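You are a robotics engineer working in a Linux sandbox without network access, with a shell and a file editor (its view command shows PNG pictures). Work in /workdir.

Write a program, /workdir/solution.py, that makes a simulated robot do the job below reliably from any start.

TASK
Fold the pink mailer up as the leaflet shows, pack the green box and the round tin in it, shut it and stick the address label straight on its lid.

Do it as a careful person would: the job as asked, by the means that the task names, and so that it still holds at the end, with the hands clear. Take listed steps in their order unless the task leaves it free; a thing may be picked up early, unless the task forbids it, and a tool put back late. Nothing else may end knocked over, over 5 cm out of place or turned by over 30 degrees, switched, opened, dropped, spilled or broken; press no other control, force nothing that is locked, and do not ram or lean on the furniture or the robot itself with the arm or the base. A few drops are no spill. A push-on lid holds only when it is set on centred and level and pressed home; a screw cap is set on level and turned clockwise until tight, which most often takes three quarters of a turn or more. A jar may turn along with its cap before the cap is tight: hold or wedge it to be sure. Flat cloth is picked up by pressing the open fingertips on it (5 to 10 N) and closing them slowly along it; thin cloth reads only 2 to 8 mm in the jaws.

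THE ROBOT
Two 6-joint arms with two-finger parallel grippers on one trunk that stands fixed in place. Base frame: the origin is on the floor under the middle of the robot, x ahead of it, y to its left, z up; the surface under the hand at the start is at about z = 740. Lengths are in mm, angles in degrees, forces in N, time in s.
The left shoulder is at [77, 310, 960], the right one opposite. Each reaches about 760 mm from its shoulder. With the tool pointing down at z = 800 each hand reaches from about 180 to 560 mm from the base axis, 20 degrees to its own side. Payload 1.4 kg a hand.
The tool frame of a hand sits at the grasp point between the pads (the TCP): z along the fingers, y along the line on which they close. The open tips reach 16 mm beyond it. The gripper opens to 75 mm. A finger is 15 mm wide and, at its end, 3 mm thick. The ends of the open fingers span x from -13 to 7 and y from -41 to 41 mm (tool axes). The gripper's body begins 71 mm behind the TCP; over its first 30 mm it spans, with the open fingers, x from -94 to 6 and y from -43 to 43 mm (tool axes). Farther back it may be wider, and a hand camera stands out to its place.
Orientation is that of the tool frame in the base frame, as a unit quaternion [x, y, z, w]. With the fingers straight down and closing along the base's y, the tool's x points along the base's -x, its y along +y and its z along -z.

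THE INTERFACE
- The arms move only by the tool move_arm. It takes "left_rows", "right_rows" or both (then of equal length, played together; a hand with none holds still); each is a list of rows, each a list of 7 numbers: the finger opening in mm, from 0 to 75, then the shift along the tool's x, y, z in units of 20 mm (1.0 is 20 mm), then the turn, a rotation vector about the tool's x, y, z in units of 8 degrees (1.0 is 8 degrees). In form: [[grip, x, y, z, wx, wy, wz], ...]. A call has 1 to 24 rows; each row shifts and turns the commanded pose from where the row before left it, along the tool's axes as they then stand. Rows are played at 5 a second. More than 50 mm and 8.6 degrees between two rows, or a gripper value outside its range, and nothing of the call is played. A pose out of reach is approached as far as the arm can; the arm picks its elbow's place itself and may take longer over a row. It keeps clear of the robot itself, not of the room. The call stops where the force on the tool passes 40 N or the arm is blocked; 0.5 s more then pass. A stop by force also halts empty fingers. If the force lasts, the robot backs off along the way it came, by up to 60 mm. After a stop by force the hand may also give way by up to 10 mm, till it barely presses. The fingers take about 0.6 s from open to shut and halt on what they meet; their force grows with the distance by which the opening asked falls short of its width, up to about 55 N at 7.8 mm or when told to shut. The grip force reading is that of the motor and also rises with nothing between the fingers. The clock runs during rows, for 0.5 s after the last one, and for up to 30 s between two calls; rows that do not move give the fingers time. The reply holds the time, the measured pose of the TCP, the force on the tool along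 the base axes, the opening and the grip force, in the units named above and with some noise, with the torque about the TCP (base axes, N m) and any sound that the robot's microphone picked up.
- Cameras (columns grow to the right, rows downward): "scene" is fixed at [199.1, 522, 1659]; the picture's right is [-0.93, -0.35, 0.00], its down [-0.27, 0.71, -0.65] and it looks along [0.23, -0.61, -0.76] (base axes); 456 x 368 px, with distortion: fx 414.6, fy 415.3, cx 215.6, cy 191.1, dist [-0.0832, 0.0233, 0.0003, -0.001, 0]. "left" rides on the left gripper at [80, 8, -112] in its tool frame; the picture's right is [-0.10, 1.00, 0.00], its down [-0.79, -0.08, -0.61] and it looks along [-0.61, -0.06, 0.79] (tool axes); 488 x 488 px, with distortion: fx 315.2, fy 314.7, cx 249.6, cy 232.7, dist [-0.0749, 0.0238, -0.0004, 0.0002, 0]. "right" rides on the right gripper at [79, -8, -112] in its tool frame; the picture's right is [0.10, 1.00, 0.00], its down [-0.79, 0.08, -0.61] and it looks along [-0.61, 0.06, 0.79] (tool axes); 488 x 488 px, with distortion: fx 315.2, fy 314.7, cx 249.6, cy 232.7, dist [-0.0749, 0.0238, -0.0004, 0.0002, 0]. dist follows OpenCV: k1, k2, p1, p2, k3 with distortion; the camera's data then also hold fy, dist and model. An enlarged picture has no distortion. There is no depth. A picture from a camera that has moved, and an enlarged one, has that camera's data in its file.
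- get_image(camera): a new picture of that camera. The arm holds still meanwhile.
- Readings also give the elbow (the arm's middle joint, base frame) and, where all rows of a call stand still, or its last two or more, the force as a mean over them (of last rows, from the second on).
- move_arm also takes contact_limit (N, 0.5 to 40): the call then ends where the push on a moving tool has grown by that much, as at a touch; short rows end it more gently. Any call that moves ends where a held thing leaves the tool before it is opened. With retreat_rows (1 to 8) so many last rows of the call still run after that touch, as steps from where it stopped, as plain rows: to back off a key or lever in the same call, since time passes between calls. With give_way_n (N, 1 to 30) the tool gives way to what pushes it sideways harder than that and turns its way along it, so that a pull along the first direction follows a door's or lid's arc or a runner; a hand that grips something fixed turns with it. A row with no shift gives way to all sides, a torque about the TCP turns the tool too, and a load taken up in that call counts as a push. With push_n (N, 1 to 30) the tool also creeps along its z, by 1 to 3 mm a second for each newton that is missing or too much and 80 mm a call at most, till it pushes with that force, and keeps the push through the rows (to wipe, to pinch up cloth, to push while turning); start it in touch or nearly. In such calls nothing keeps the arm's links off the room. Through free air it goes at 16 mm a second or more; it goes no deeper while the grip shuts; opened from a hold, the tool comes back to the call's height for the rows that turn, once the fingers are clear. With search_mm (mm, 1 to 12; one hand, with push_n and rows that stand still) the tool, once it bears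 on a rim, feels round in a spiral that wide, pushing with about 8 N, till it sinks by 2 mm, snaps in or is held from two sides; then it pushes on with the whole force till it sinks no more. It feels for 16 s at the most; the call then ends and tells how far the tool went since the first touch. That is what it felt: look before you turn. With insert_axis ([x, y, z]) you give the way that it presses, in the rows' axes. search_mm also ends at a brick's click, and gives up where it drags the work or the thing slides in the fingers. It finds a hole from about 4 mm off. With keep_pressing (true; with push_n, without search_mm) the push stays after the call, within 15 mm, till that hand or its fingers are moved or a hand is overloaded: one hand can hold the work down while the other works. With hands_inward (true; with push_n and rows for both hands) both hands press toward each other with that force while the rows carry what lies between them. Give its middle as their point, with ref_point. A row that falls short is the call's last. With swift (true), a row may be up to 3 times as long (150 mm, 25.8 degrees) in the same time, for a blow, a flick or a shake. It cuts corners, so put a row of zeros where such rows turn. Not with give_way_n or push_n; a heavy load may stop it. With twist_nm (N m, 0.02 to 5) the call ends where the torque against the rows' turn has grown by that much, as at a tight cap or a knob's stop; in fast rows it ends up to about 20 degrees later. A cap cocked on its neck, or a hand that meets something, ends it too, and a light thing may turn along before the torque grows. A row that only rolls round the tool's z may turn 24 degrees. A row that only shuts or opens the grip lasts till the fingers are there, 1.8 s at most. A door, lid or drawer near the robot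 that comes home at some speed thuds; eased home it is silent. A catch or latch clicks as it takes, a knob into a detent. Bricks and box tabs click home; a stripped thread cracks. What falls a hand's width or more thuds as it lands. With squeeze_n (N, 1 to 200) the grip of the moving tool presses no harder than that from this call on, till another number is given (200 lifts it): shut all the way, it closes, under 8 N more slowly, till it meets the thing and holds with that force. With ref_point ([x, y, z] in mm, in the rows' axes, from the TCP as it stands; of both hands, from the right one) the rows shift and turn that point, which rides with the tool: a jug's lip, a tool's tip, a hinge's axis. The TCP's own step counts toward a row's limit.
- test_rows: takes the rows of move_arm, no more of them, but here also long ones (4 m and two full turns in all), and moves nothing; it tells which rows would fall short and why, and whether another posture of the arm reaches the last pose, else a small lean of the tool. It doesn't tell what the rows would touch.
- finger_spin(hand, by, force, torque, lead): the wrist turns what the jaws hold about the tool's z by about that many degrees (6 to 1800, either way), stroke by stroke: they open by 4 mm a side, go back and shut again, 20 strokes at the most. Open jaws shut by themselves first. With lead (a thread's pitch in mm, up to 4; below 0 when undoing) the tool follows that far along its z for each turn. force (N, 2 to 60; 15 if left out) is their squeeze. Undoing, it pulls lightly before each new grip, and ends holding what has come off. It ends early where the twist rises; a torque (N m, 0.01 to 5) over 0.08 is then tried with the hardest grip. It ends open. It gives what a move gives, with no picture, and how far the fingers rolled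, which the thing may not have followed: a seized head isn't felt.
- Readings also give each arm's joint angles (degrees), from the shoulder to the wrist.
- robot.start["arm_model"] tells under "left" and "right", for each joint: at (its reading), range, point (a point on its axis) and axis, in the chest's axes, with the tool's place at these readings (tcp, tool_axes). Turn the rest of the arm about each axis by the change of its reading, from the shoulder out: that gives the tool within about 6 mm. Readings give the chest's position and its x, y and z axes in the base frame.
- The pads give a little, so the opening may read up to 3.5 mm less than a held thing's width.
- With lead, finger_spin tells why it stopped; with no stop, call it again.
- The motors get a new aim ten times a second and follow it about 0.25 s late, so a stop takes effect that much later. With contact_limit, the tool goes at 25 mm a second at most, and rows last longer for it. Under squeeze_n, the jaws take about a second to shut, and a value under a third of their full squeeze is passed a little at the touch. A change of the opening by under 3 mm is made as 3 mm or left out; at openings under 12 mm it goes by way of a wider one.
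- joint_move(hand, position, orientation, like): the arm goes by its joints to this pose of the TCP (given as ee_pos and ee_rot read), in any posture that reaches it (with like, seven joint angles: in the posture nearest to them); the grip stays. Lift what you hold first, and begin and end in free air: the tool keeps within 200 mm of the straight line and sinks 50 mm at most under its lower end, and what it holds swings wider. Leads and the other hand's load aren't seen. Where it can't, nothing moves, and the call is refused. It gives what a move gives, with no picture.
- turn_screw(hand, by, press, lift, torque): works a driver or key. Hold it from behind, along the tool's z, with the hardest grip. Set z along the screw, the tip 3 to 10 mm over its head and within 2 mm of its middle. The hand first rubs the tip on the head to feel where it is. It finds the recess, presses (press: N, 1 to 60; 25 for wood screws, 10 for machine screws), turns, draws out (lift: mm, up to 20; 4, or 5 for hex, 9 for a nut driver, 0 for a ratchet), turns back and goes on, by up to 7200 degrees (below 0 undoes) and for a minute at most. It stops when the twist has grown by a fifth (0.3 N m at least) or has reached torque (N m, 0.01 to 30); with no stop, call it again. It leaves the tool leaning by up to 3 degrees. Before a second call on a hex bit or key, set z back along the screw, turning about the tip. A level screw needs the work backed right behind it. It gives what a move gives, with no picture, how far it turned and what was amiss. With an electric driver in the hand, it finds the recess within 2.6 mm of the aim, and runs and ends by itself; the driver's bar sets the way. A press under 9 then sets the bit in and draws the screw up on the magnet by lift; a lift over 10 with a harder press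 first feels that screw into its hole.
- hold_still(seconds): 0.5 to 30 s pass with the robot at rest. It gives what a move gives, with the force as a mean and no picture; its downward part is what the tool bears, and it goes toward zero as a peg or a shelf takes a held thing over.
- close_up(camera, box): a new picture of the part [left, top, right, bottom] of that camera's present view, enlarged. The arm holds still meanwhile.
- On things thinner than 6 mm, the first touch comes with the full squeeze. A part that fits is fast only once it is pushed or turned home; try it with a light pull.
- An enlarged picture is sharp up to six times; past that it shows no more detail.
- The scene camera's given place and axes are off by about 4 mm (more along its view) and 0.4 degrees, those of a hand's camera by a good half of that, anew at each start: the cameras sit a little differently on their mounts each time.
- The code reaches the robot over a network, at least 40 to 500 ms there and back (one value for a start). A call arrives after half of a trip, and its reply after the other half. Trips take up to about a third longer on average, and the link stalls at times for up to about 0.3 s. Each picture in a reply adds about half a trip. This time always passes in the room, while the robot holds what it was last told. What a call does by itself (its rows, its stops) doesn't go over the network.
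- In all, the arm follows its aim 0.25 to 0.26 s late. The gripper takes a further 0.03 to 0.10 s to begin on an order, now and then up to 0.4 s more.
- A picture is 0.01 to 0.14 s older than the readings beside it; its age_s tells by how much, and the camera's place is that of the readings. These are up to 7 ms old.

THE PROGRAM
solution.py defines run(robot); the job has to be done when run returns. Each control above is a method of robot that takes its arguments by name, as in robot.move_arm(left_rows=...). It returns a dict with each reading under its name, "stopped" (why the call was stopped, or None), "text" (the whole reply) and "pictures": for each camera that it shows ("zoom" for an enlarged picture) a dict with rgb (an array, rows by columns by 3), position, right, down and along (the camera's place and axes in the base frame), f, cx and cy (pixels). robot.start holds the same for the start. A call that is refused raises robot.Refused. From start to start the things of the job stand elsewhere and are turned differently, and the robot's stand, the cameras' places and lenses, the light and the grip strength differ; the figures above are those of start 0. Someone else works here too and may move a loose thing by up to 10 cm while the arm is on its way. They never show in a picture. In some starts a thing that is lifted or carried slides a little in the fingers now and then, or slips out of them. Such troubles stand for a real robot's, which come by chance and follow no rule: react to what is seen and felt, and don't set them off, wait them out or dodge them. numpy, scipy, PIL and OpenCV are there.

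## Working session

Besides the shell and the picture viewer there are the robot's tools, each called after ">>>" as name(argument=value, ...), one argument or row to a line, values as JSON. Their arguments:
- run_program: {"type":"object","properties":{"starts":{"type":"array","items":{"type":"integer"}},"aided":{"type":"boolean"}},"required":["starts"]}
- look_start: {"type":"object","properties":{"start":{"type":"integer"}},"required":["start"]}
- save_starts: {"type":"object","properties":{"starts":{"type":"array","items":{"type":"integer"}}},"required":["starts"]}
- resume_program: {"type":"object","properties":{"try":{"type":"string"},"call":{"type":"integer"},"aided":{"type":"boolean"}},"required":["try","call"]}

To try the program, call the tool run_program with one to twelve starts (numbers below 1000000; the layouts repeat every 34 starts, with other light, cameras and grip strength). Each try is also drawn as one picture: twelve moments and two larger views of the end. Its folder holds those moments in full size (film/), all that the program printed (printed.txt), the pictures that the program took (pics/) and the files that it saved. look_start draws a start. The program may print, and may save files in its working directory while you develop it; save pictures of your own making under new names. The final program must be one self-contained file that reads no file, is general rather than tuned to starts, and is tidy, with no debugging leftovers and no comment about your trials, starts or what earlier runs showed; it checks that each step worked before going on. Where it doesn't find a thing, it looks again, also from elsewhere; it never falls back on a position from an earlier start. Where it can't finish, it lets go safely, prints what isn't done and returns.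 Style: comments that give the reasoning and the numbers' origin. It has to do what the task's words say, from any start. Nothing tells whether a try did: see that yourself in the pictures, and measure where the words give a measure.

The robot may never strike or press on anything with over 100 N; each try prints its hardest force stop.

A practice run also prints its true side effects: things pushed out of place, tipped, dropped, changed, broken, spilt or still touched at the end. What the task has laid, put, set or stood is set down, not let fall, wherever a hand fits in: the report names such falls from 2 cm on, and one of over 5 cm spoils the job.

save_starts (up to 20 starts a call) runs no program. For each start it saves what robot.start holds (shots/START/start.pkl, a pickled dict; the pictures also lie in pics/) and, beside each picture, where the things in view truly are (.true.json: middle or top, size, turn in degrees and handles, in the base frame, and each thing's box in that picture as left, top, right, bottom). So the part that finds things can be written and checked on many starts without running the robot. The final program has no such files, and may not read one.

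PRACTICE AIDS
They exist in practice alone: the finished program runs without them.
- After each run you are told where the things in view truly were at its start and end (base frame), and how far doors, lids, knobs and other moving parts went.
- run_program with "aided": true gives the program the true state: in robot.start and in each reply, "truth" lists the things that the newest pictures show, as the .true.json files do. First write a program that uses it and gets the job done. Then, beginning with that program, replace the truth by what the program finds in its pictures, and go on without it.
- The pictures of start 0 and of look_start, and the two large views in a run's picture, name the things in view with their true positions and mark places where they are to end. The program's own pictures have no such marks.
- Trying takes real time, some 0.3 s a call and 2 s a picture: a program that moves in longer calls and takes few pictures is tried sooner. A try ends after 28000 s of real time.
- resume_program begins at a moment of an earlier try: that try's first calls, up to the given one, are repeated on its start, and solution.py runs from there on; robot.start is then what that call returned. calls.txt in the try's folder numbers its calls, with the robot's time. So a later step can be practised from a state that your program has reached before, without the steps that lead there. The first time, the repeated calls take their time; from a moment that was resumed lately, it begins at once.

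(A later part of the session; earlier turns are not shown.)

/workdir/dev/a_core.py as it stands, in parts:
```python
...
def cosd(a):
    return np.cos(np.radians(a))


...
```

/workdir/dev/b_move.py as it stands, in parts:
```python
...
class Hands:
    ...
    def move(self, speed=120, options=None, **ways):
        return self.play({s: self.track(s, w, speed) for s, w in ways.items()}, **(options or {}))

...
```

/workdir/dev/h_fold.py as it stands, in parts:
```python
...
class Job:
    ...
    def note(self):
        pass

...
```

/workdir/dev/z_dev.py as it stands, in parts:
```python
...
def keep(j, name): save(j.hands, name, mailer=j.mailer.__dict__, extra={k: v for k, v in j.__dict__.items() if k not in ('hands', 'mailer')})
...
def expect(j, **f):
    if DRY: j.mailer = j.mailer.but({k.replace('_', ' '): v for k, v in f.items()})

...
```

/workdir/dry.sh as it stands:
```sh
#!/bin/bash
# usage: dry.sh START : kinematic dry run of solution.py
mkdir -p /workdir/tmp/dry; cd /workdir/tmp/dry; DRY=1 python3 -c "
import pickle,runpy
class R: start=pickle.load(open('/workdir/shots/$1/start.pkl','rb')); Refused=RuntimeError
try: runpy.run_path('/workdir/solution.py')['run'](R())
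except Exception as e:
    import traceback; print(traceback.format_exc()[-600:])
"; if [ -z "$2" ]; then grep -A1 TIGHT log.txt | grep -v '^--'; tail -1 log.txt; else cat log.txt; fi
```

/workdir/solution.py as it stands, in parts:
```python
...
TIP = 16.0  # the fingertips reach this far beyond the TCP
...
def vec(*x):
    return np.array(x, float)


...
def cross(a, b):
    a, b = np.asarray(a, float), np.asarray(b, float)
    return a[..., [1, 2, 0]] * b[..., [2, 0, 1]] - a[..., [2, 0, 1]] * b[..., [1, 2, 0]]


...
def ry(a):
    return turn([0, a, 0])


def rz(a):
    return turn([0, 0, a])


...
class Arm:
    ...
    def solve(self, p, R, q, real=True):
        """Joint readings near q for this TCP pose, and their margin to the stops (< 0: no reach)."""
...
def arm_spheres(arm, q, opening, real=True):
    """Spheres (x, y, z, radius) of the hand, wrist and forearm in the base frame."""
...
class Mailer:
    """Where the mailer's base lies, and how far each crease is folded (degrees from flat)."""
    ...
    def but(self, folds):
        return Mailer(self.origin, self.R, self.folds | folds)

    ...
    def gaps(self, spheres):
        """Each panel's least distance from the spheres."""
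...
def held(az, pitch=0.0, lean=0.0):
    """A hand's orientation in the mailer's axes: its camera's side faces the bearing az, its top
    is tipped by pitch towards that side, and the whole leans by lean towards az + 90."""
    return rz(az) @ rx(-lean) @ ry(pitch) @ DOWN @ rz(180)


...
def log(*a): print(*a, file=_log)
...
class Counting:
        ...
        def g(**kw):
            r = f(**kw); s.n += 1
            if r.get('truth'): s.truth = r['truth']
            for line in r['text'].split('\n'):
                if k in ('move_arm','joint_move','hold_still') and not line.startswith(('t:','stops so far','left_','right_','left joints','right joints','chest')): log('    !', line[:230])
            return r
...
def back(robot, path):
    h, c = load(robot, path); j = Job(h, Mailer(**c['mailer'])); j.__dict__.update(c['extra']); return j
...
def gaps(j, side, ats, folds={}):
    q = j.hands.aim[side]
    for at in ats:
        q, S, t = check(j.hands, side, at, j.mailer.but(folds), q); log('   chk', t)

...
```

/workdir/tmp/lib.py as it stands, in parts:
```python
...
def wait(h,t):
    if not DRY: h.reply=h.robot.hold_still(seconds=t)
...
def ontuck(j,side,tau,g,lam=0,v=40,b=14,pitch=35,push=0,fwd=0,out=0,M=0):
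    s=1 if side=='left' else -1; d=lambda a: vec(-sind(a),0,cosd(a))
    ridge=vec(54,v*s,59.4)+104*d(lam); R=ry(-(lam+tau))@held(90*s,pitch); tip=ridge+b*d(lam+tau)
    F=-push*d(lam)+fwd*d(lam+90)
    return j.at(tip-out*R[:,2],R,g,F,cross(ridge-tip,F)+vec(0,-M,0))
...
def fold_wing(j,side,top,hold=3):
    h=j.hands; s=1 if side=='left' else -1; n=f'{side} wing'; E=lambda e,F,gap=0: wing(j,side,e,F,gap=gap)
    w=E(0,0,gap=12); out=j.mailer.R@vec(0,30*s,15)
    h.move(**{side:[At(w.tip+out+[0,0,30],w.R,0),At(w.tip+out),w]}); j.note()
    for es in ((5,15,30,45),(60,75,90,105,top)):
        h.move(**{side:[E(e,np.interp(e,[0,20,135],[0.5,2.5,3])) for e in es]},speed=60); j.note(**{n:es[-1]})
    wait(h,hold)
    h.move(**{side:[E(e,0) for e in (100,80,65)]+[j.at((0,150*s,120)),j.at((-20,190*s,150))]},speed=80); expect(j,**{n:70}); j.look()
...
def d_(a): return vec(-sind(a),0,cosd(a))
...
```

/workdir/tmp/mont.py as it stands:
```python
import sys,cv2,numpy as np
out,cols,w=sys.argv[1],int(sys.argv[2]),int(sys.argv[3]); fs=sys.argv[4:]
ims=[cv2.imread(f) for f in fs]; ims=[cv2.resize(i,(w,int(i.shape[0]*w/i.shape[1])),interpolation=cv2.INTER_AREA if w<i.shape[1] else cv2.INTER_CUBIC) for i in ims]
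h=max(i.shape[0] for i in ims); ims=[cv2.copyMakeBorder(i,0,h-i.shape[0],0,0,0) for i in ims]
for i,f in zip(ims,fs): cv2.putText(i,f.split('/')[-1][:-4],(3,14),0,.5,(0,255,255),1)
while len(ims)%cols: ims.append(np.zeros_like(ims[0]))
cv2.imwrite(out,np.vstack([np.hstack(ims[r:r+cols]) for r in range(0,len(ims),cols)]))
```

>>> resume_program(
  try="066_start5",
  call=278,
  aided=true,
)

```text
start 5: the program ran to its end; ended at 550 s after 39 calls; force stops 0; side effects: mo mailer lid is still touched; mo mailer flap is still touched; picture: runs/068_start5/film.png
truly, at the start (base frame, mm): pink mailer middle [338.0, -79.0, 741.0], turned -88.0 degrees; green box middle [502.0, 187.0, 749.0], turned -137.0 degrees; pink mailer inside top [342.0, -79.0, 743.0], turned -88.0 degrees; round tin middle [325.0, 218.0, 748.0], turned -100.0 degrees; address label middle [443.0, -295.0, 815.0], turned -103.0 degrees; pink mailer left front ear middle [252.0, 26.0, 741.0], turned to -0.0 degrees (shut 90.0, open 0.0); pink mailer left wall top middle [332.0, 70.0, 741.0], turned to 0.0 degrees (shut 90.0, open 0.0); pink mailer left inner wall middle [331.0, 102.0, 741.0], turned to 0.0 degrees (shut 90.0, open 0.0); pink mailer left outer wall middle [333.0, 38.0, 741.0], turned to -0.0 degrees (shut 90.0, open 0.0); pink mailer right front ear middle [260.0, -191.0, 741.0], turned to -0.0 degrees (shut 90.0, open 0.0); pink mailer right outer wall middle [342.0, -197.0, 741.0], turned to -0.0 degrees (shut 90.0, open 0.0); pink mailer front wall middle [255.0, -82.0, 741.0], turned to 0.0 degrees (shut 90.0, open 0.0); pink mailer right wall top middle [343.0, -229.0, 741.0], turned to 0.0 degrees (shut 90.0, open 0.0); pink mailer left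 back ear middle [415.0, 32.0, 741.0], turned to 0.0 degrees (shut 90.0, open 0.0); pink mailer right inner wall middle [344.0, -261.0, 741.0], turned to 0.0 degrees (shut 90.0, open 0.0); pink mailer right back ear middle [423.0, -185.0, 741.0], turned to 0.0 degrees (shut 90.0, open 0.0)
truly, at the end (base frame, mm): pink mailer middle [363.0, -39.0, 745.0], turned -85.0 degrees; green box middle [381.0, -16.0, 757.0], turned -77.0 degrees; pink mailer inside top [367.0, -39.0, 747.0], turned -85.0 degrees; round tin middle [332.0, -24.0, 753.0], turned -84.0 degrees; address label middle [443.0, -295.0, 815.0], turned -103.0 degrees; pink mailer lid middle [385.0, -37.0, 852.0], turned to 24.7 degrees (shut 90.0, open 0.0); pink mailer tuck flap middle [356.0, -40.0, 872.0], turned to 144.4 degrees (shut 90.0, open 0.0); pink mailer right lid wing middle [374.0, -119.0, 842.0], turned to 81.0 degrees (shut 90.0, open 0.0); pink mailer right wall top middle [367.0, -124.0, 803.0], turned to 89.2 degrees (shut 90.0, open 0.0); pink mailer back wall middle [414.0, -34.0, 778.0], turned to 91.3 degrees (shut 90.0, open 0.0); pink mailer right inner wall middle [368.0, -120.0, 775.0], turned to 90.1 degrees (shut 90.0, open 0.0); pink mailer left lid wing middle [359.0, 39.0, 842.0], turned to 87.9 degrees (shut 90.0, open 0.0); pink mailer right outer wall middle [369.0, -128.0, 774.0], turned to 89.5 degrees (shut 90.0, open 0.0); pink mailer front wall middle [307.0, -44.0, 770.0], turned to 89.9 degrees (shut 90.0, open 0.0); pink mailer right front ear middle [339.0, -127.0, 771.0], turned to 89.5 degrees (shut 90.0, open 0.0); pink mailer left wall top middle [351.0, 45.0, 804.0], turned to 81.2 degrees (shut 90.0, open 0.0)
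truly, parts that move: pink mailer left front ear turns from 90 (shut) to 0 (open) degrees: -0 at the start, -0 to 89.5 on the way, 89.5 at the end; pink mailer left wall top turns from 90 (shut) to 0 (open) degrees: 0 at the start, 0 to 81.2 on the way, 81.2 at the end; pink mailer left inner wall turns from 90 (shut) to 0 (open) degrees: 0 at the start, 0 to 98 on the way, 98 at the end; pink mailer left outer wall turns from 90 (shut) to 0 (open) degrees: -0 at the start, -0 to 89.6 on the way, 89.6 at the end; pink mailer right front ear turns from 90 (shut) to 0 (open) degrees: -0 at the start, -0 to 89.5 on the way, 89.5 at the end; pink mailer right outer wall turns from 90 (shut) to 0 (open) degrees: -0 at the start, -0 to 89.6 on the way, 89.5 at the end; pink mailer front wall turns from 90 (shut) to 0 (open) degrees: 0 at the start, 0 to 89.9 on the way, 89.9 at the end; pink mailer right wall top turns from 90 (shut) to 0 (open) degrees: 0 at the start, 0 to 89.2 on the way, 89.2 at the end
```

```bash
cd /workdir && d=$(ls -dt runs/*/ | head -1); tail -n +9 $d/log.txt | sed -E 's/ [LR](fe|be|o|t|i)=-?[0-9]+//g' | cut -c1-170; python3 tmp/mont.py tmp/a.png 5 360 $(ls $d/v*.png | tail -10)
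```

```text
#287   >> M[356.0, -40.0, 741.0] 1.0 tilt 0 Lw=33 Rw=81 B=90
#288 509.6 L at [ 38.2  54.6 116. ] d [10.7  5.5  1.6] r [0.2 0.  1.3] F [-5.2  3.6 -0.4] 
#289   >> M[356.0, -40.0, 742.0] 1.0 tilt 0 Lw=153 B=90 Rw=81 F=90
    NEAR L tuck:1 
#291 516.4 L at [-17.2 189.4 149. ] d [ 2.8 -0.6 -1. ] r [0.3 1.9 0.5] F [ 2.6 -0.9 -1.9] 
#292   >> M[356.0, -40.0, 742.0] 1.0 tilt 0 Rw=81 Lw=88 B=90
SAVED s0 call 292
#293 519.0 R at [ 17.  -23.6 184.6] d [ 1.   2.4 -0.3] r [0.1 0.  0. ] F [0.  0.9 9.3] w 2.0 g 51.2 
#294   >> M[358.0, -39.0, 743.0] 1.0 tilt 2 tuck=46 lid=8 Rw=81 Lw=88
#295 520.9 R at [  9.1 -24.7 166. ] d [ 0.2  1.3 -4.1] r [-0.3  0.7  0.3] F [-0.8  1.3  9.6] w 2.0 g 51.1 
#296   >> M[358.0, -40.0, 743.0] 1.0 tilt 1 tuck=72 Rw=81 lid=8 Lw=88 F=90 B=90
#297 522.6 R at [ -0.7 -36.  126.6] d [ -6.1 -10.  -29.6] r [-6.1  4.3  1. ] F [-0.3  0.9  3.6] w 14.6 g 1.5 
#298   >> M[387.0, -44.0, 741.0] 7.0 tilt 0 tuck=84 Rw=82 lid=28 F=90 Lw=88 B=91
#299 524.0 R at [ -1.2 -36.5 104.3] d [ -9.3 -10.5 -30.3] r [-5.5  4.8  1.1] F [-1.5 -0.6  5.3] w 22.8 g 1.3 
#300   >> M[388.0, -44.0, 741.0] 7.0 tilt 0 tuck=107 Rw=82 lid=28 F=90 Lw=88 B=91
#302 533.9 R at [-31.1 -19.6 230.5] d [-1.1  2.4  0.5] r [-0.  -0.6  0.4] F [-2.2 -1.  -0.8] w 60.5 g 0.0 
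#303   >> M[388.0, -42.0, 741.0] 7.0 tilt 0 tuck=62 Lw=88 lid=12 Rw=81 F=90
SAVED s1 call 303
#304 538.4 R at [  7.2 -19.  137.6] d [-12.4   1.  -12.6] r [-0.9  3.5  0.2] F [-1.7  0.3  4. ] w 41.6 g 0.5 
#305   >> M[389.0, -42.0, 741.0] 7.0 tilt 0 tuck=95 lid=28 Rw=82 Lw=88 B=91 F=90
#306 541.0 R at [  0.  -18.3 114.3] d [4.9 1.7 0.8] r [-0.6 -1.1  0.4] F [-4.7 -4.1  5.9] w 46.5 g 0.9 
#307   >> M[390.0, -43.0, 741.0] 7.0 tilt 0 tuck=116 lid=28 Rw=82 Lw=88 F=90 B=91
#308 542.5 R at [  1.6 -16.3 101.9] d [19.3  3.7 13.3] r [ 0.2 -4.3 -0.1] F [3.8 0.4 6. ] w 46.7 g 3.2 
#309   >> M[389.0, -43.0, 741.0] 7.0 tilt 0 tuck=125 lid=28 Rw=82 Lw=88 F=90 B=91
    ! stopped in row 2 (right hand): the held thing left the tool; the commanded pose is now the measured one
#310 544.3 R at [ -2.7 -12.5 100.7] d [26.8  7.5 21.2] r [ 1.5 -6.2 -0.7] F [ 0.2 -0.7  0.7] w 35.6 g 3.6 stopped in row 2 (right hand): the held thing left the tool; the
#313   >> M[369.0, -40.0, 743.0] 6.0 tilt 1 tuck=144 lid=25 Rw=81 B=91 Lw=88 F=90
    NEAR R lid:-3 tuck:-3 
    ! stopped in row 3 (right hand): the held thing left the tool; the commanded pose is now the measured one
#314 547.6 R at [ -6.8 -11.2  97.6] d [27.1  8.8 21.5] r [ 1.9 -4.7 -0.8] F [-1.1 -1.5  0.4] w 35.0 g 0.9 stopped in row 3 (right hand): the held thing left the tool; the
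#317   >> M[363.0, -39.0, 745.0] 5.0 tilt 4 lid=25 tuck=144 Rw=81 B=91 Lw=88 F=90
    NEAR R lid:-7 tuck:-7 
SAVED s2 call 317
```

View /workdir/tmp/a.png

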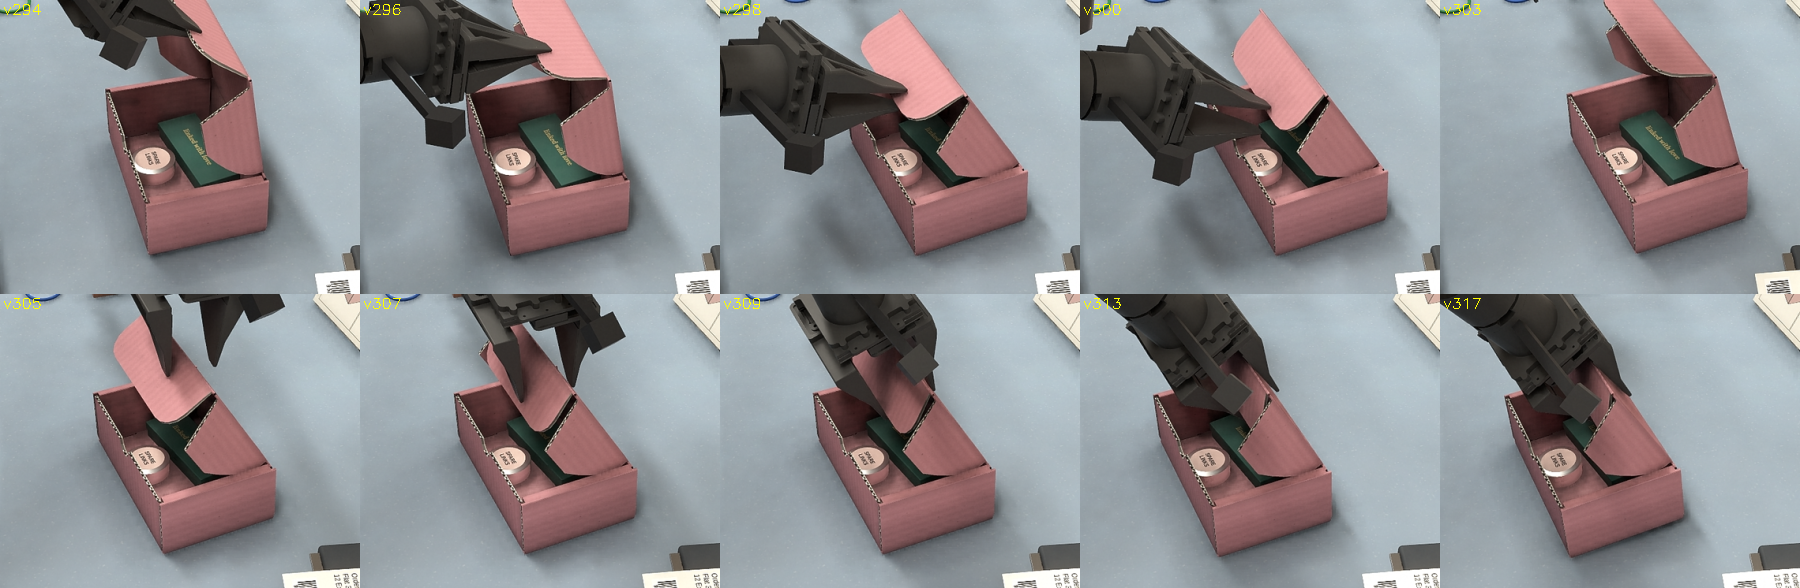

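```bash
cd /workdir && for r in 065 066 067 068; do ls -l --time-style=+%T runs/${r}_start5/solution.py runs/${r}_start5/v*.png runs/${r}_start5/film.png | awk '{print $6,$7}' | sed -n '1,4p;$p' | tr '\n' ' '; echo; done; nproc; uptime
cat >> tmp/lib.py <<'E'
def sidegrip(j,side,tau,g,lam=0,v=46,b=26,push=0,fwd=0,out=0,M=0,pitch=90,yaw=0):
    s=1 if side=='left' else -1
    ridge=vec(54,v*s,59.4)+104*d_(lam); R=rz(s*yaw)@ry(-(lam+tau))@held(90*s,pitch); tip=ridge+b*d_(lam+tau)
    F=-push*d_(lam)+fwd*d_(lam+90)
    return j.at(tip-out*R[:,2],R,g,F,cross(ridge-tip,F)+vec(0,-M,0))
E
cat tmp/lib.py - <<'E' | ./mk.sh
def run(robot):
    j=back(robot,'066_start5/s0'); h=j.hands
    for xy,yaw in (((358,-48),0),((358,0),0),((358,60),0),((358,0),15),((358,-40),15),((358,40),15)):
      j.mailer=Mailer(vec(*xy,740),rz(yaw),j.mailer.folds|{'left wing':0,'right wing':88,'lid':0,'back':90})
      for side in ('left',):
            q=h.aim[side]; out=[]
            for p in (30,50,70,80):
                at=sidegrip(j,side,0,0,pitch=p); q,mar=h.arm[side].solve(at.tip-TIP*at.R[:,2],at.R,q)
            for tau in (0,30,60,90,110,125):
                at=sidegrip(j,side,tau,0); q,mar=h.arm[side].solve(at.tip-TIP*at.R[:,2],at.R,q)
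                S=arm_spheres(h.arm[side],q,0); g=j.mailer.but({'tuck':tau}).gaps(S); g.pop('tuck'); k=min(g,key=g.get)
                out.append(f'{tau}:{mar:.0f}/{g[k]:.0f}{q[3:].round()}')
            log(xy,yaw,side[0],*out)
E
./dry.sh 5 all
```

```text
00:00:00 runs/065_start5/film.png 17:05:06 runs/065_start5/solution.py 17:09:54 runs/065_start5/v189.png 17:10:10 runs/065_start5/v191.png 17:16:10 runs/065_start5/v231.png 
00:00:00 runs/066_start5/film.png 17:29:25 runs/066_start5/solution.py 17:33:28 runs/066_start5/v233.png 17:34:03 runs/066_start5/v239.png 17:38:08 runs/066_start5/v278.png 
00:00:00 runs/067_start5/film.png 17:49:30 runs/067_start5/solution.py 17:53:12 runs/067_start5/v280.png 17:53:36 runs/067_start5/v283.png 17:56:09 runs/067_start5/v311.png 
00:00:00 runs/068_start5/film.png 18:01:30 runs/068_start5/solution.py 18:01:43 runs/068_start5/v280.png 18:01:57 runs/068_start5/v283.png 18:06:12 runs/068_start5/v317.png 
2
 18:09:49 up  8:22,  0 users,  load average: 0.03, 0.02, 0.00
(358, -48) 0 l 0:9/18[-79.  20.   5.] 30:3/18[-85.  22. -25.] 60:-8/19[-96.  24. -55.] 90:-18/19[-106.   25.  -85.] 110:-22/9[-110.   25. -105.] 125:-24/2[-112.   24. -120.]
(358, 0) 0 l 0:7/18[-81.  13.   5.] 30:0/18[-88.  14. -25.] 60:-11/19[-99.  15. -55.] 90:-22/19[-110.   16.  -85.] 110:-27/9[-115.   16. -105.] 125:-28/2[-116.   15. -120.]
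(358, 60) 0 l 0:-2/18[-90.   3.  11.] 30:-9/18[-97.   3. -19.] 60:-19/19[-107.    3.  -50.] 90:-31/19[-119.    3.  -80.] 110:-35/9[-123.    3. -100.] 125:-36/2[-124.    3. -115.]
(358, 0) 15 l 0:1/18[-87.  29.   4.] 30:-6/18[-94.  33. -26.] 60:-19/19[-107.   36.  -56.] 90:-34/19[-122.   38.  -86.] 110:-40/9[-128.   37. -106.] 125:-42/2[-130.   36. -121.]
(358, -40) 15 l 0:3/18[-85.  37.   4.] 30:-4/18[-92.  41. -26.] 60:-16/19[-104.   45.  -56.] 90:-29/19[-117.   47.  -86.] 110:-35/9[-123.   46. -106.] 125:-36/2[-124.   45. -121.]
(358, 40) 15 l 0:0/18[-88.  21.   4.] 30:-7/18[-95.  24. -26.] 60:-22/19[-110.   26.  -56.] 90:-38/19[-126.   28.  -86.] 110:-44/9[-132.   27. -106.] 125:-45/2[-133.   26. -121.]
```

```bash
cd /workdir && cat >> tmp/lib.py <<'E'
def edgegrip(j,side,lam,th,lean,g=None,depth=6,v=26,pitch=35,push=0,fwd=0,M=0,out=0):
    s=1 if side=='left' else -1; y=d_(90+lean); w=52.5*cosd(th-90-lean)
    ridge=vec(54,v*s,59.4)+104*d_(lam); tip=ridge+y*w/2-d_(lean)*(depth-out)
    F=-push*d_(lam)+fwd*d_(lam+90)
    return j.at(tip,ry(-lean)@held(90*s,pitch),w+16 if g is None else g,F,cross(ridge-tip,F)+vec(0,-M,0))
def vee(j,side,lam,tau,lean,g,V=0,b=38,v=26,pitch=30,up=0):
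    s=1 if side=='left' else -1; th=lam+tau; y=d_(90+lean)
    return j.at(vec(54,v*s,59.4+up)+104*d_(lam)+b*d_(th)+1.4*d_(th-90)-y*g/2,ry(-lean)@held(90*s,pitch),g,(0,0,-V))
E
cat tmp/lib.py - <<'E' | ./mk.sh
def run(robot):
    j=back(robot,'066_start5/s2'); h=j.hands
    K=dict(b=35,v=26,pitch=15); s='right'
    fold_wing(j,'right',152,hold=4)
    h.move(left=[ontuck(j,'left',0,40,b=34,v=25,pitch=25),ontuck(j,'left',0,40,out=45,b=34,v=25,pitch=25),j.at((30,180,230))])
    h.move(right=[j.at((20,-130,250),held(-90,20),40),ontuck(j,s,0,40,out=45,**K),ontuck(j,s,0,40,**K)]); 
    h.move(right=[ontuck(j,s,0,0,**K)]*3+[ontuck(j,s,0,0,push=6,**K)],options=dict(squeeze_n=200))
    fold_wing(j,'left',152,hold=4)
    def G(t,g=0,k=1,**kw):
        f=min(1,t/16)*k; return ontuck(j,s,t,g,lam=6*f,push=6*k,fwd=-1*f,M=250*f,**K,**kw)
    h.move(right=[G(t) for t in (8,16,30,45,60,74)],speed=60); j.note(tuck=74); wait(h,4)
    h.move(right=[G(60,k=.5),G(45,k=0),G(45,30,0),G(45,30,0,out=40)],speed=80); expect(j,tuck=44,lid=2); j.look(); keep(j,'s0')
    lam=j.mailer.folds['lid']; th=lam+j.mailer.folds['tuck']; L0=-16
    E=lambda *a,**k: edgegrip(j,s,*a,**k)
    h.move(right=[j.at((10,-26,235),held(-90,30),70),E(lam,th,L0,out=45),E(lam,th,L0)],speed=80)
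    h.move(right=[E(lam,th,L0,0)]*5,options=dict(squeeze_n=14)); j.note()
    def F(t): f=min(1,(t-th)/30); return E(lam+(7-lam)*f,t,L0+t-th,0,push=6*min(1,3*f),fwd=-f,M=220*f)
    h.move(right=[F(t) for t in (th+10,th+20,th+35)],speed=60); j.note(tuck=75)
    h.move(right=[F(t) for t in (100,110,121)],speed=60); j.note(tuck=114); wait(h,3)
    h.move(right=[E(5,95,L0+95-th,0,push=4,M=100),E(3,68,L0+68-th,0),E(3,68,L0+68-th),E(3,68,L0+68-th,out=40)],speed=80,options=dict(squeeze_n=200)); expect(j,tuck=65); j.look(); keep(j,'s1')
    if j.mailer.folds['tuck']<55: return
    lam=j.mailer.folds['lid']; tau=j.mailer.folds['tuck']; V=lambda *a,**k: vee(j,s,*a,**k)
    h.move(right=[V(lam,tau,-12,60,up=25),V(lam,tau,-12,60,up=3),V(lam+4,tau+6,-12,60,2.5),V(20,76,-12,60,3.5),V(33,82,-12,60,3.5)],speed=50); j.note(tuck=82,lid=33)
    h.move(right=[V(42,100,-3,55,3),V(50,114,10,48,3)],speed=40); j.note(tuck=114,lid=50)
    h.move(right=[V(62,114,22,48,2.5),V(70,110,25,48,2.5,b=34)],speed=40); j.note(tuck=110,lid=70); keep(j,'s2')
E
./dry.sh 5 all | grep -B1 -A1 'NEAR\|TIGHT\|Error\|Failed'
```

```text
#294 r [ 21.4 -26.  149.4] q [ 35.   5. 126.  16.  77. -58.]
    NEAR R tuck:2 
#295 r [ 34.5 -26.  139.7] q [ 46.   9. 158. -46.  99. -70.]
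```

```bash
cd /workdir && tail -90 solution.py
```

```text
    P=dict(u=-22,pitch=16); U=lambda *a: upper(j,s,*a,**P)
    mv([U(178,120,35,10),U(180,92,42,20),U(160,66,46,40),S(153,28,46,50,**P),C(44,15,46,50,1),C(60,12,46,50,2),C(75,11,44,50,2.5,pitch=19),C(90,10,38,48,3,u=-16,pitch=21)],speed=80); j.note(**n(90,60))
    mv([S(90,45,20,44,(2,-2)),S(90,36,8,44,(1,-2)),S(90,26,0,37,(0,-1.5)),S(90,14,0,32)],speed=50); j.note(**n(90,90,60))
    R=held(180,20); A=lambda z,g,f=0: j.at((-14,85*k,z),R,g,(0,0,-f))
    mv([S(90,14,0,20),S(90,15,0,10),A(16,0),A(16,0)],options=dict(squeeze_n=50)); j.note(**n(90,70,110))
    mv([A(16,22),A(26,22)]); mv([A(26,0)]*5,options=dict(squeeze_n=6))
    mv([A(21,0,12)]*2,speed=30); j.note(**n(90,85,95))
    mv([A(21,26),j.at((-20,85*k,90))],options=dict(squeeze_n=200)); j.look()
def take_lid(j):
    h=j.hands; B=j.mailer.folds['back']
    h.move(left=[lid(j,B,B,60,plane=88,shift=(8,0,0),out=80),lid(j,B,B,60,plane=88,shift=(8,0,0))])
    h.move(left=[lid(j,B+6,B+6,30,plane=84),lid(j,B+14,B+14,0),lid(j,B+14,B+14,0)],options=dict(squeeze_n=200)); j.note()
    h.move(left=[lid(j,92,92,0,push=(0,0,-7))],speed=50); expect(j,back=90); j.look()
def ontuck(j,side,tau,g,lam=0,v=40,b=14,pitch=35,push=0,fwd=0,out=0,M=0):
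    s=1 if side=='left' else -1; d=lambda a: vec(-sind(a),0,cosd(a))
    ridge=vec(54,v*s,59.4)+104*d(lam); R=ry(-(lam+tau))@held(90*s,pitch); tip=ridge+b*d(lam+tau)
    F=-push*d(lam)+fwd*d(lam+90)
    return j.at(tip-out*R[:,2],R,g,F,cross(ridge-tip,F)+vec(0,-M,0))
def wing(j,side,e,F,gap=0,r=38,pitch=60,hz=55):
    s=1 if side=='left' else -1
    n=vec(-1,0,0); v=vec(0,s,0); d=v*cosd(e)+n*sind(e); m=-v*sind(e)+n*cosd(e)
    c=vec(54,77*s,59.4+hz)+r*d
    off=1.4+gap+np.interp(e,[0,45,90],[2.5,5,5])
    return j.at(c-m*off,held(90*s,pitch,0),0,F*m)
def fold_wing(j,side,top,hold=3):
    h=j.hands; s=1 if side=='left' else -1; n=f'{side} wing'; E=lambda e,F,gap=0: wing(j,side,e,F,gap=gap)
    w=E(0,0,gap=12); out=j.mailer.R@vec(0,30*s,15)
    h.move(**{side:[At(w.tip+out+[0,0,30],w.R,0),At(w.tip+out),w]}); j.note()
    for es in ((5,15,30,45),(60,75,90,105,top)):
        h.move(**{side:[E(e,np.interp(e,[0,20,135],[0.5,2.5,3])) for e in es]},speed=60); j.note(**{n:es[-1]})
    wait(h,hold)
    h.move(**{side:[E(e,0) for e in (100,80,65)]+[j.at((0,150*s,120)),j.at((-20,190*s,150))]},speed=80); expect(j,**{n:70}); j.look()
def pack(j,box=(502,187,43),tin=(325,218)):
    h=j.hands; R=rz(box[2]-90)@held(90); p=vec(*box[:2],744)
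    h.move(left=[At(p+[0,0,110],R,70),At(p+[0,0,30]),At(p)]); h.move(left=[At(p,R,0)]*5,options=dict(squeeze_n=15))
    h.move(left=[At(p+[0,0,100]),j.at((-10,60,110),held(90,0,6)),j.at((-6,0,100))]); h.move(left=[j.at((0,0,30)),j.at((2,0,8))],speed=80); j.note()
    h.move(left=[j.at((2,0,8),grip=52)]*3+[j.at((0,0,32)),j.at((-2,0,32),grip=0),j.at((-28,0,32),held(90)),j.at((-28,0,10))],options=dict(squeeze_n=200)); j.note()
    h.move(left=[j.at((5,0,10),held(90,0,8),push=(2,0,0))],speed=60); j.note()
    R=held(180,20); p=vec(*tin,744)
    h.move(left=[j.at((-10,0,12)),j.at((-10,0,100)),At(p+[0,0,100],R,70),At(p+[0,0,30]),At(p)]); h.move(left=[At(p,R,0)]*5,options=dict(squeeze_n=15))
    h.move(left=[At(p+[0,0,100]),j.at((-18,0,100),R)]); h.move(left=[j.at((-18,0,30)),j.at((-18,0,6))],speed=80); j.note()
    h.move(left=[j.at((-18,0,6),grip=60)]*3+[j.at((-18,0,100)),j.at((-30,150,160))],options=dict(squeeze_n=200)); j.look()
def d_(a): return vec(-sind(a),0,cosd(a))
def presser(j,side,lam,tau,lean,g,N,Ml=0,b=37,v=20,pitch=15,gap=0):
    s=1 if side=='left' else -1; th=lam+tau; y=d_(90+lean)
    c=vec(54,v*s,59.4)+104*d_(lam)+b*d_(th)+(1.4+gap)*d_(th-90)
    T_=(Ml-N*(b+104*cosd(tau)))/(104*sind(tau)) if N else 0; F=N*d_(th+90)+T_*d_(th)
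    return j.at(c+y*g/2,ry(-lean)@held(90*s,pitch),g,F,cross(-y*g/2,F))
def ridge(j,side,lam,tau,lean,V=0,b=38,v=20,pitch=10,dg=0,up=0):
    s=1 if side=='left' else -1; th=lam+tau; y=d_(90+lean); n=d_(lam-90)
    f=b*d_(th)+1.4*d_(th-90); g=(f@n-1.4)/(y@n)
    return j.at(vec(54,v*s,59.4+up)+104*d_(lam)+f-y*g/2,ry(-lean)@held(90*s,pitch),min(75,g+dg),(0,0,-V))
def sidegrip(j,side,tau,g,lam=0,v=46,b=26,push=0,fwd=0,out=0,M=0,pitch=90,yaw=0):
    s=1 if side=='left' else -1
    ridge=vec(54,v*s,59.4)+104*d_(lam); R=rz(s*yaw)@ry(-(lam+tau))@held(90*s,pitch); tip=ridge+b*d_(lam+tau)
    F=-push*d_(lam)+fwd*d_(lam+90)
    return j.at(tip-out*R[:,2],R,g,F,cross(ridge-tip,F)+vec(0,-M,0))
def edgegrip(j,side,lam,th,lean,g=None,depth=6,v=26,pitch=35,push=0,fwd=0,M=0,out=0):
    s=1 if side=='left' else -1; y=d_(90+lean); w=52.5*cosd(th-90-lean)
    ridge=vec(54,v*s,59.4)+104*d_(lam); tip=ridge+y*w/2-d_(lean)*(depth-out)
    F=-push*d_(lam)+fwd*d_(lam+90)
    return j.at(tip,ry(-lean)@held(90*s,pitch),w+16 if g is None else g,F,cross(ridge-tip,F)+vec(0,-M,0))
def vee(j,side,lam,tau,lean,g,V=0,b=38,v=26,pitch=30,up=0):
    s=1 if side=='left' else -1; th=lam+tau; y=d_(90+lean)
    return j.at(vec(54,v*s,59.4+up)+104*d_(lam)+b*d_(th)+1.4*d_(th-90)-y*g/2,ry(-lean)@held(90*s,pitch),g,(0,0,-V))
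def run(robot):
    j=back(robot,'066_start5/s2'); h=j.hands
    K=dict(b=35,v=26,pitch=15); s='right'
    fold_wing(j,'right',152,hold=4)
    h.move(left=[ontuck(j,'left',0,40,b=34,v=25,pitch=25),ontuck(j,'left',0,40,out=45,b=34,v=25,pitch=25),j.at((30,180,230))])
    h.move(right=[j.at((20,-130,250),held(-90,20),40),ontuck(j,s,0,40,out=45,**K),ontuck(j,s,0,40,**K)]); 
    h.move(right=[ontuck(j,s,0,0,**K)]*3+[ontuck(j,s,0,0,push=6,**K)],options=dict(squeeze_n=200))
    fold_wing(j,'left',152,hold=4)
    def G(t,g=0,k=1,**kw):
        f=min(1,t/16)*k; return ontuck(j,s,t,g,lam=6*f,push=6*k,fwd=-1*f,M=250*f,**K,**kw)
    h.move(right=[G(t) for t in (8,16,30,45,60,74)],speed=60); j.note(tuck=74); wait(h,4)
    h.move(right=[G(60,k=.5),G(45,k=0),G(45,30,0),G(45,30,0,out=40)],speed=80); expect(j,tuck=44,lid=2); j.look(); keep(j,'s0')
    lam=j.mailer.folds['lid']; th=lam+j.mailer.folds['tuck']; L0=-16
    E=lambda *a,**k: edgegrip(j,s,*a,**k)
    h.move(right=[j.at((10,-26,235),held(-90,30),70),E(lam,th,L0,out=45),E(lam,th,L0)],speed=80)
    h.move(right=[E(lam,th,L0,0)]*5,options=dict(squeeze_n=14)); j.note()
    def F(t): f=min(1,(t-th)/30); return E(lam+(7-lam)*f,t,L0+t-th,0,push=6*min(1,3*f),fwd=-f,M=220*f)
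    h.move(right=[F(t) for t in (th+10,th+20,th+35)],speed=60); j.note(tuck=75)
    h.move(right=[F(t) for t in (100,110,121)],speed=60); j.note(tuck=114); wait(h,3)
    h.move(right=[E(5,95,L0+95-th,0,push=4,M=100),E(3,68,L0+68-th,0),E(3,68,L0+68-th),E(3,68,L0+68-th,out=40)],speed=80,options=dict(squeeze_n=200)); expect(j,tuck=65); j.look(); keep(j,'s1')
    if j.mailer.folds['tuck']<55: return
    lam=j.mailer.folds['lid']; tau=j.mailer.folds['tuck']; V=lambda *a,**k: vee(j,s,*a,**k)
    h.move(right=[V(lam,tau,-12,60,up=25),V(lam,tau,-12,60,up=3),V(lam+4,tau+6,-12,60,2.5),V(20,76,-12,60,3.5),V(33,82,-12,60,3.5)],speed=50); j.note(tuck=82,lid=33)
    h.move(right=[V(42,100,-3,55,3),V(50,114,10,48,3)],speed=40); j.note(tuck=114,lid=50)
    h.move(right=[V(62,114,22,48,2.5),V(70,110,25,48,2.5,b=34)],speed=40); j.note(tuck=110,lid=70); keep(j,'s2')
```

>>> resume_program(
  try="066_start5",
  call=278,
  aided=true,
)

```text
start 5: the program ran to its end; ended at 565 s after 36 calls; force stops 0; side effects: none; picture: runs/069_start5/film.png
truly, at the start (base frame, mm): pink mailer middle [338.0, -79.0, 741.0], turned -88.0 degrees; green box middle [502.0, 187.0, 749.0], turned -137.0 degrees; pink mailer inside top [342.0, -79.0, 743.0], turned -88.0 degrees; round tin middle [325.0, 218.0, 748.0], turned -100.0 degrees; address label middle [443.0, -295.0, 815.0], turned -103.0 degrees; pink mailer left front ear middle [252.0, 26.0, 741.0], turned to -0.0 degrees (shut 90.0, open 0.0); pink mailer left wall top middle [332.0, 70.0, 741.0], turned to 0.0 degrees (shut 90.0, open 0.0); pink mailer left inner wall middle [331.0, 102.0, 741.0], turned to 0.0 degrees (shut 90.0, open 0.0); pink mailer left outer wall middle [333.0, 38.0, 741.0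], turned to -0.0 degrees (shut 90.0, open 0.0); pink mailer right front ear middle [260.0, -191.0, 741.0], turned to -0.0 degrees (shut 90.0, open 0.0); pink mailer right outer wall middle [342.0, -197.0, 741.0], turned to -0.0 degrees (shut 90.0, open 0.0); pink mailer front wall middle [255.0, -82.0, 741.0], turned to 0.0 degrees (shut 90.0, open 0.0); pink mailer right wall top middle [343.0, -229.0, 741.0], turned to 0.0 degrees (shut 90.0, open 0.0); pink mailer left back ear middle [415.0, 32.0, 741.0], turned to 0.0 degrees (shut 90.0, open 0.0); pink mailer right inner wall middle [344.0, -261.0, 741.0], turned to 0.0 degrees (shut 90.0, open 0.0); pink mailer right back ear middle [423.0, -185.0, 741.0], turned to 0.0 degrees (shut 90.0, open 0.0)
truly, at the end (base frame, mm): pink mailer middle [328.0, -39.0, 741.0], turned -89.0 degrees; green box middle [353.0, -16.0, 752.0], turned -82.0 degrees; pink mailer inside top [332.0, -39.0, 743.0], turned -89.0 degrees; round tin middle [304.0, -21.0, 752.0], turned -88.0 degrees; address label middle [443.0, -295.0, 815.0], turned -103.0 degrees; pink mailer tuck flap middle [372.0, -39.0, 926.0], turned to 31.3 degrees (shut 90.0, open 0.0); pink mailer lid middle [383.0, -39.0, 852.0], turned to -1.7 degrees (shut 90.0, open 0.0); pink mailer right lid wing middle [363.0, -115.0, 853.0], turned to 93.5 degrees (shut 90.0, open 0.0); pink mailer left lid wing middle [361.0, 38.0, 853.0], turned to 89.6 degrees (shut 90.0, open 0.0); pink mailer left wall top middle [327.0, 46.0, 800.0], turned to 81.2 degrees (shut 90.0, open 0.0); pink mailer right wall top middle [329.0, -125.0, 800.0], turned to 82.0 degrees (shut 90.0, open 0.0); pink mailer left outer wall middle [327.0, 49.0, 771.0], turned to 89.6 degrees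 (shut 90.0, open 0.0); pink mailer left inner wall middle [327.0, 42.0, 772.0], turned to 98.0 degrees (shut 90.0, open 0.0); pink mailer left back ear middle [357.0, 46.0, 769.0], turned to 89.5 degrees (shut 90.0, open 0.0); pink mailer back wall middle [382.0, -39.0, 771.0], turned to 90.2 degrees (shut 90.0, open 0.0); pink mailer left front ear middle [296.0, 45.0, 769.0], turned to 89.5 degrees (shut 90.0, open 0.0)
truly, parts that move: pink mailer left front ear turns from 90 (shut) to 0 (open) degrees: -0 at the start, -0 to 89.5 on the way, 89.5 at the end; pink mailer left wall top turns from 90 (shut) to 0 (open) degrees: 0 at the start, 0 to 81.2 on the way, 81.2 at the end; pink mailer left inner wall turns from 90 (shut) to 0 (open) degrees: 0 at the start, 0 to 98 on the way, 98 at the end; pink mailer left outer wall turns from 90 (shut) to 0 (open) degrees: -0 at the start, -0 to 89.6 on the way, 89.6 at the end; pink mailer right front ear turns from 90 (shut) to 0 (open) degrees: -0 at the start, -0 to 89.5 on the way, 89.5 at the end; pink mailer right outer wall turns from 90 (shut) to 0 (open) degrees: -0 at the start, -0 to 89.6 on the way, 89.6 at the end; pink mailer front wall turns from 90 (shut) to 0 (open) degrees: 0 at the start, 0 to 89.9 on the way, 89.9 at the end; pink mailer right wall top turns from 90 (shut) to 0 (open) degrees: 0 at the start, 0 to 82 on the way, 82 at the end
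```

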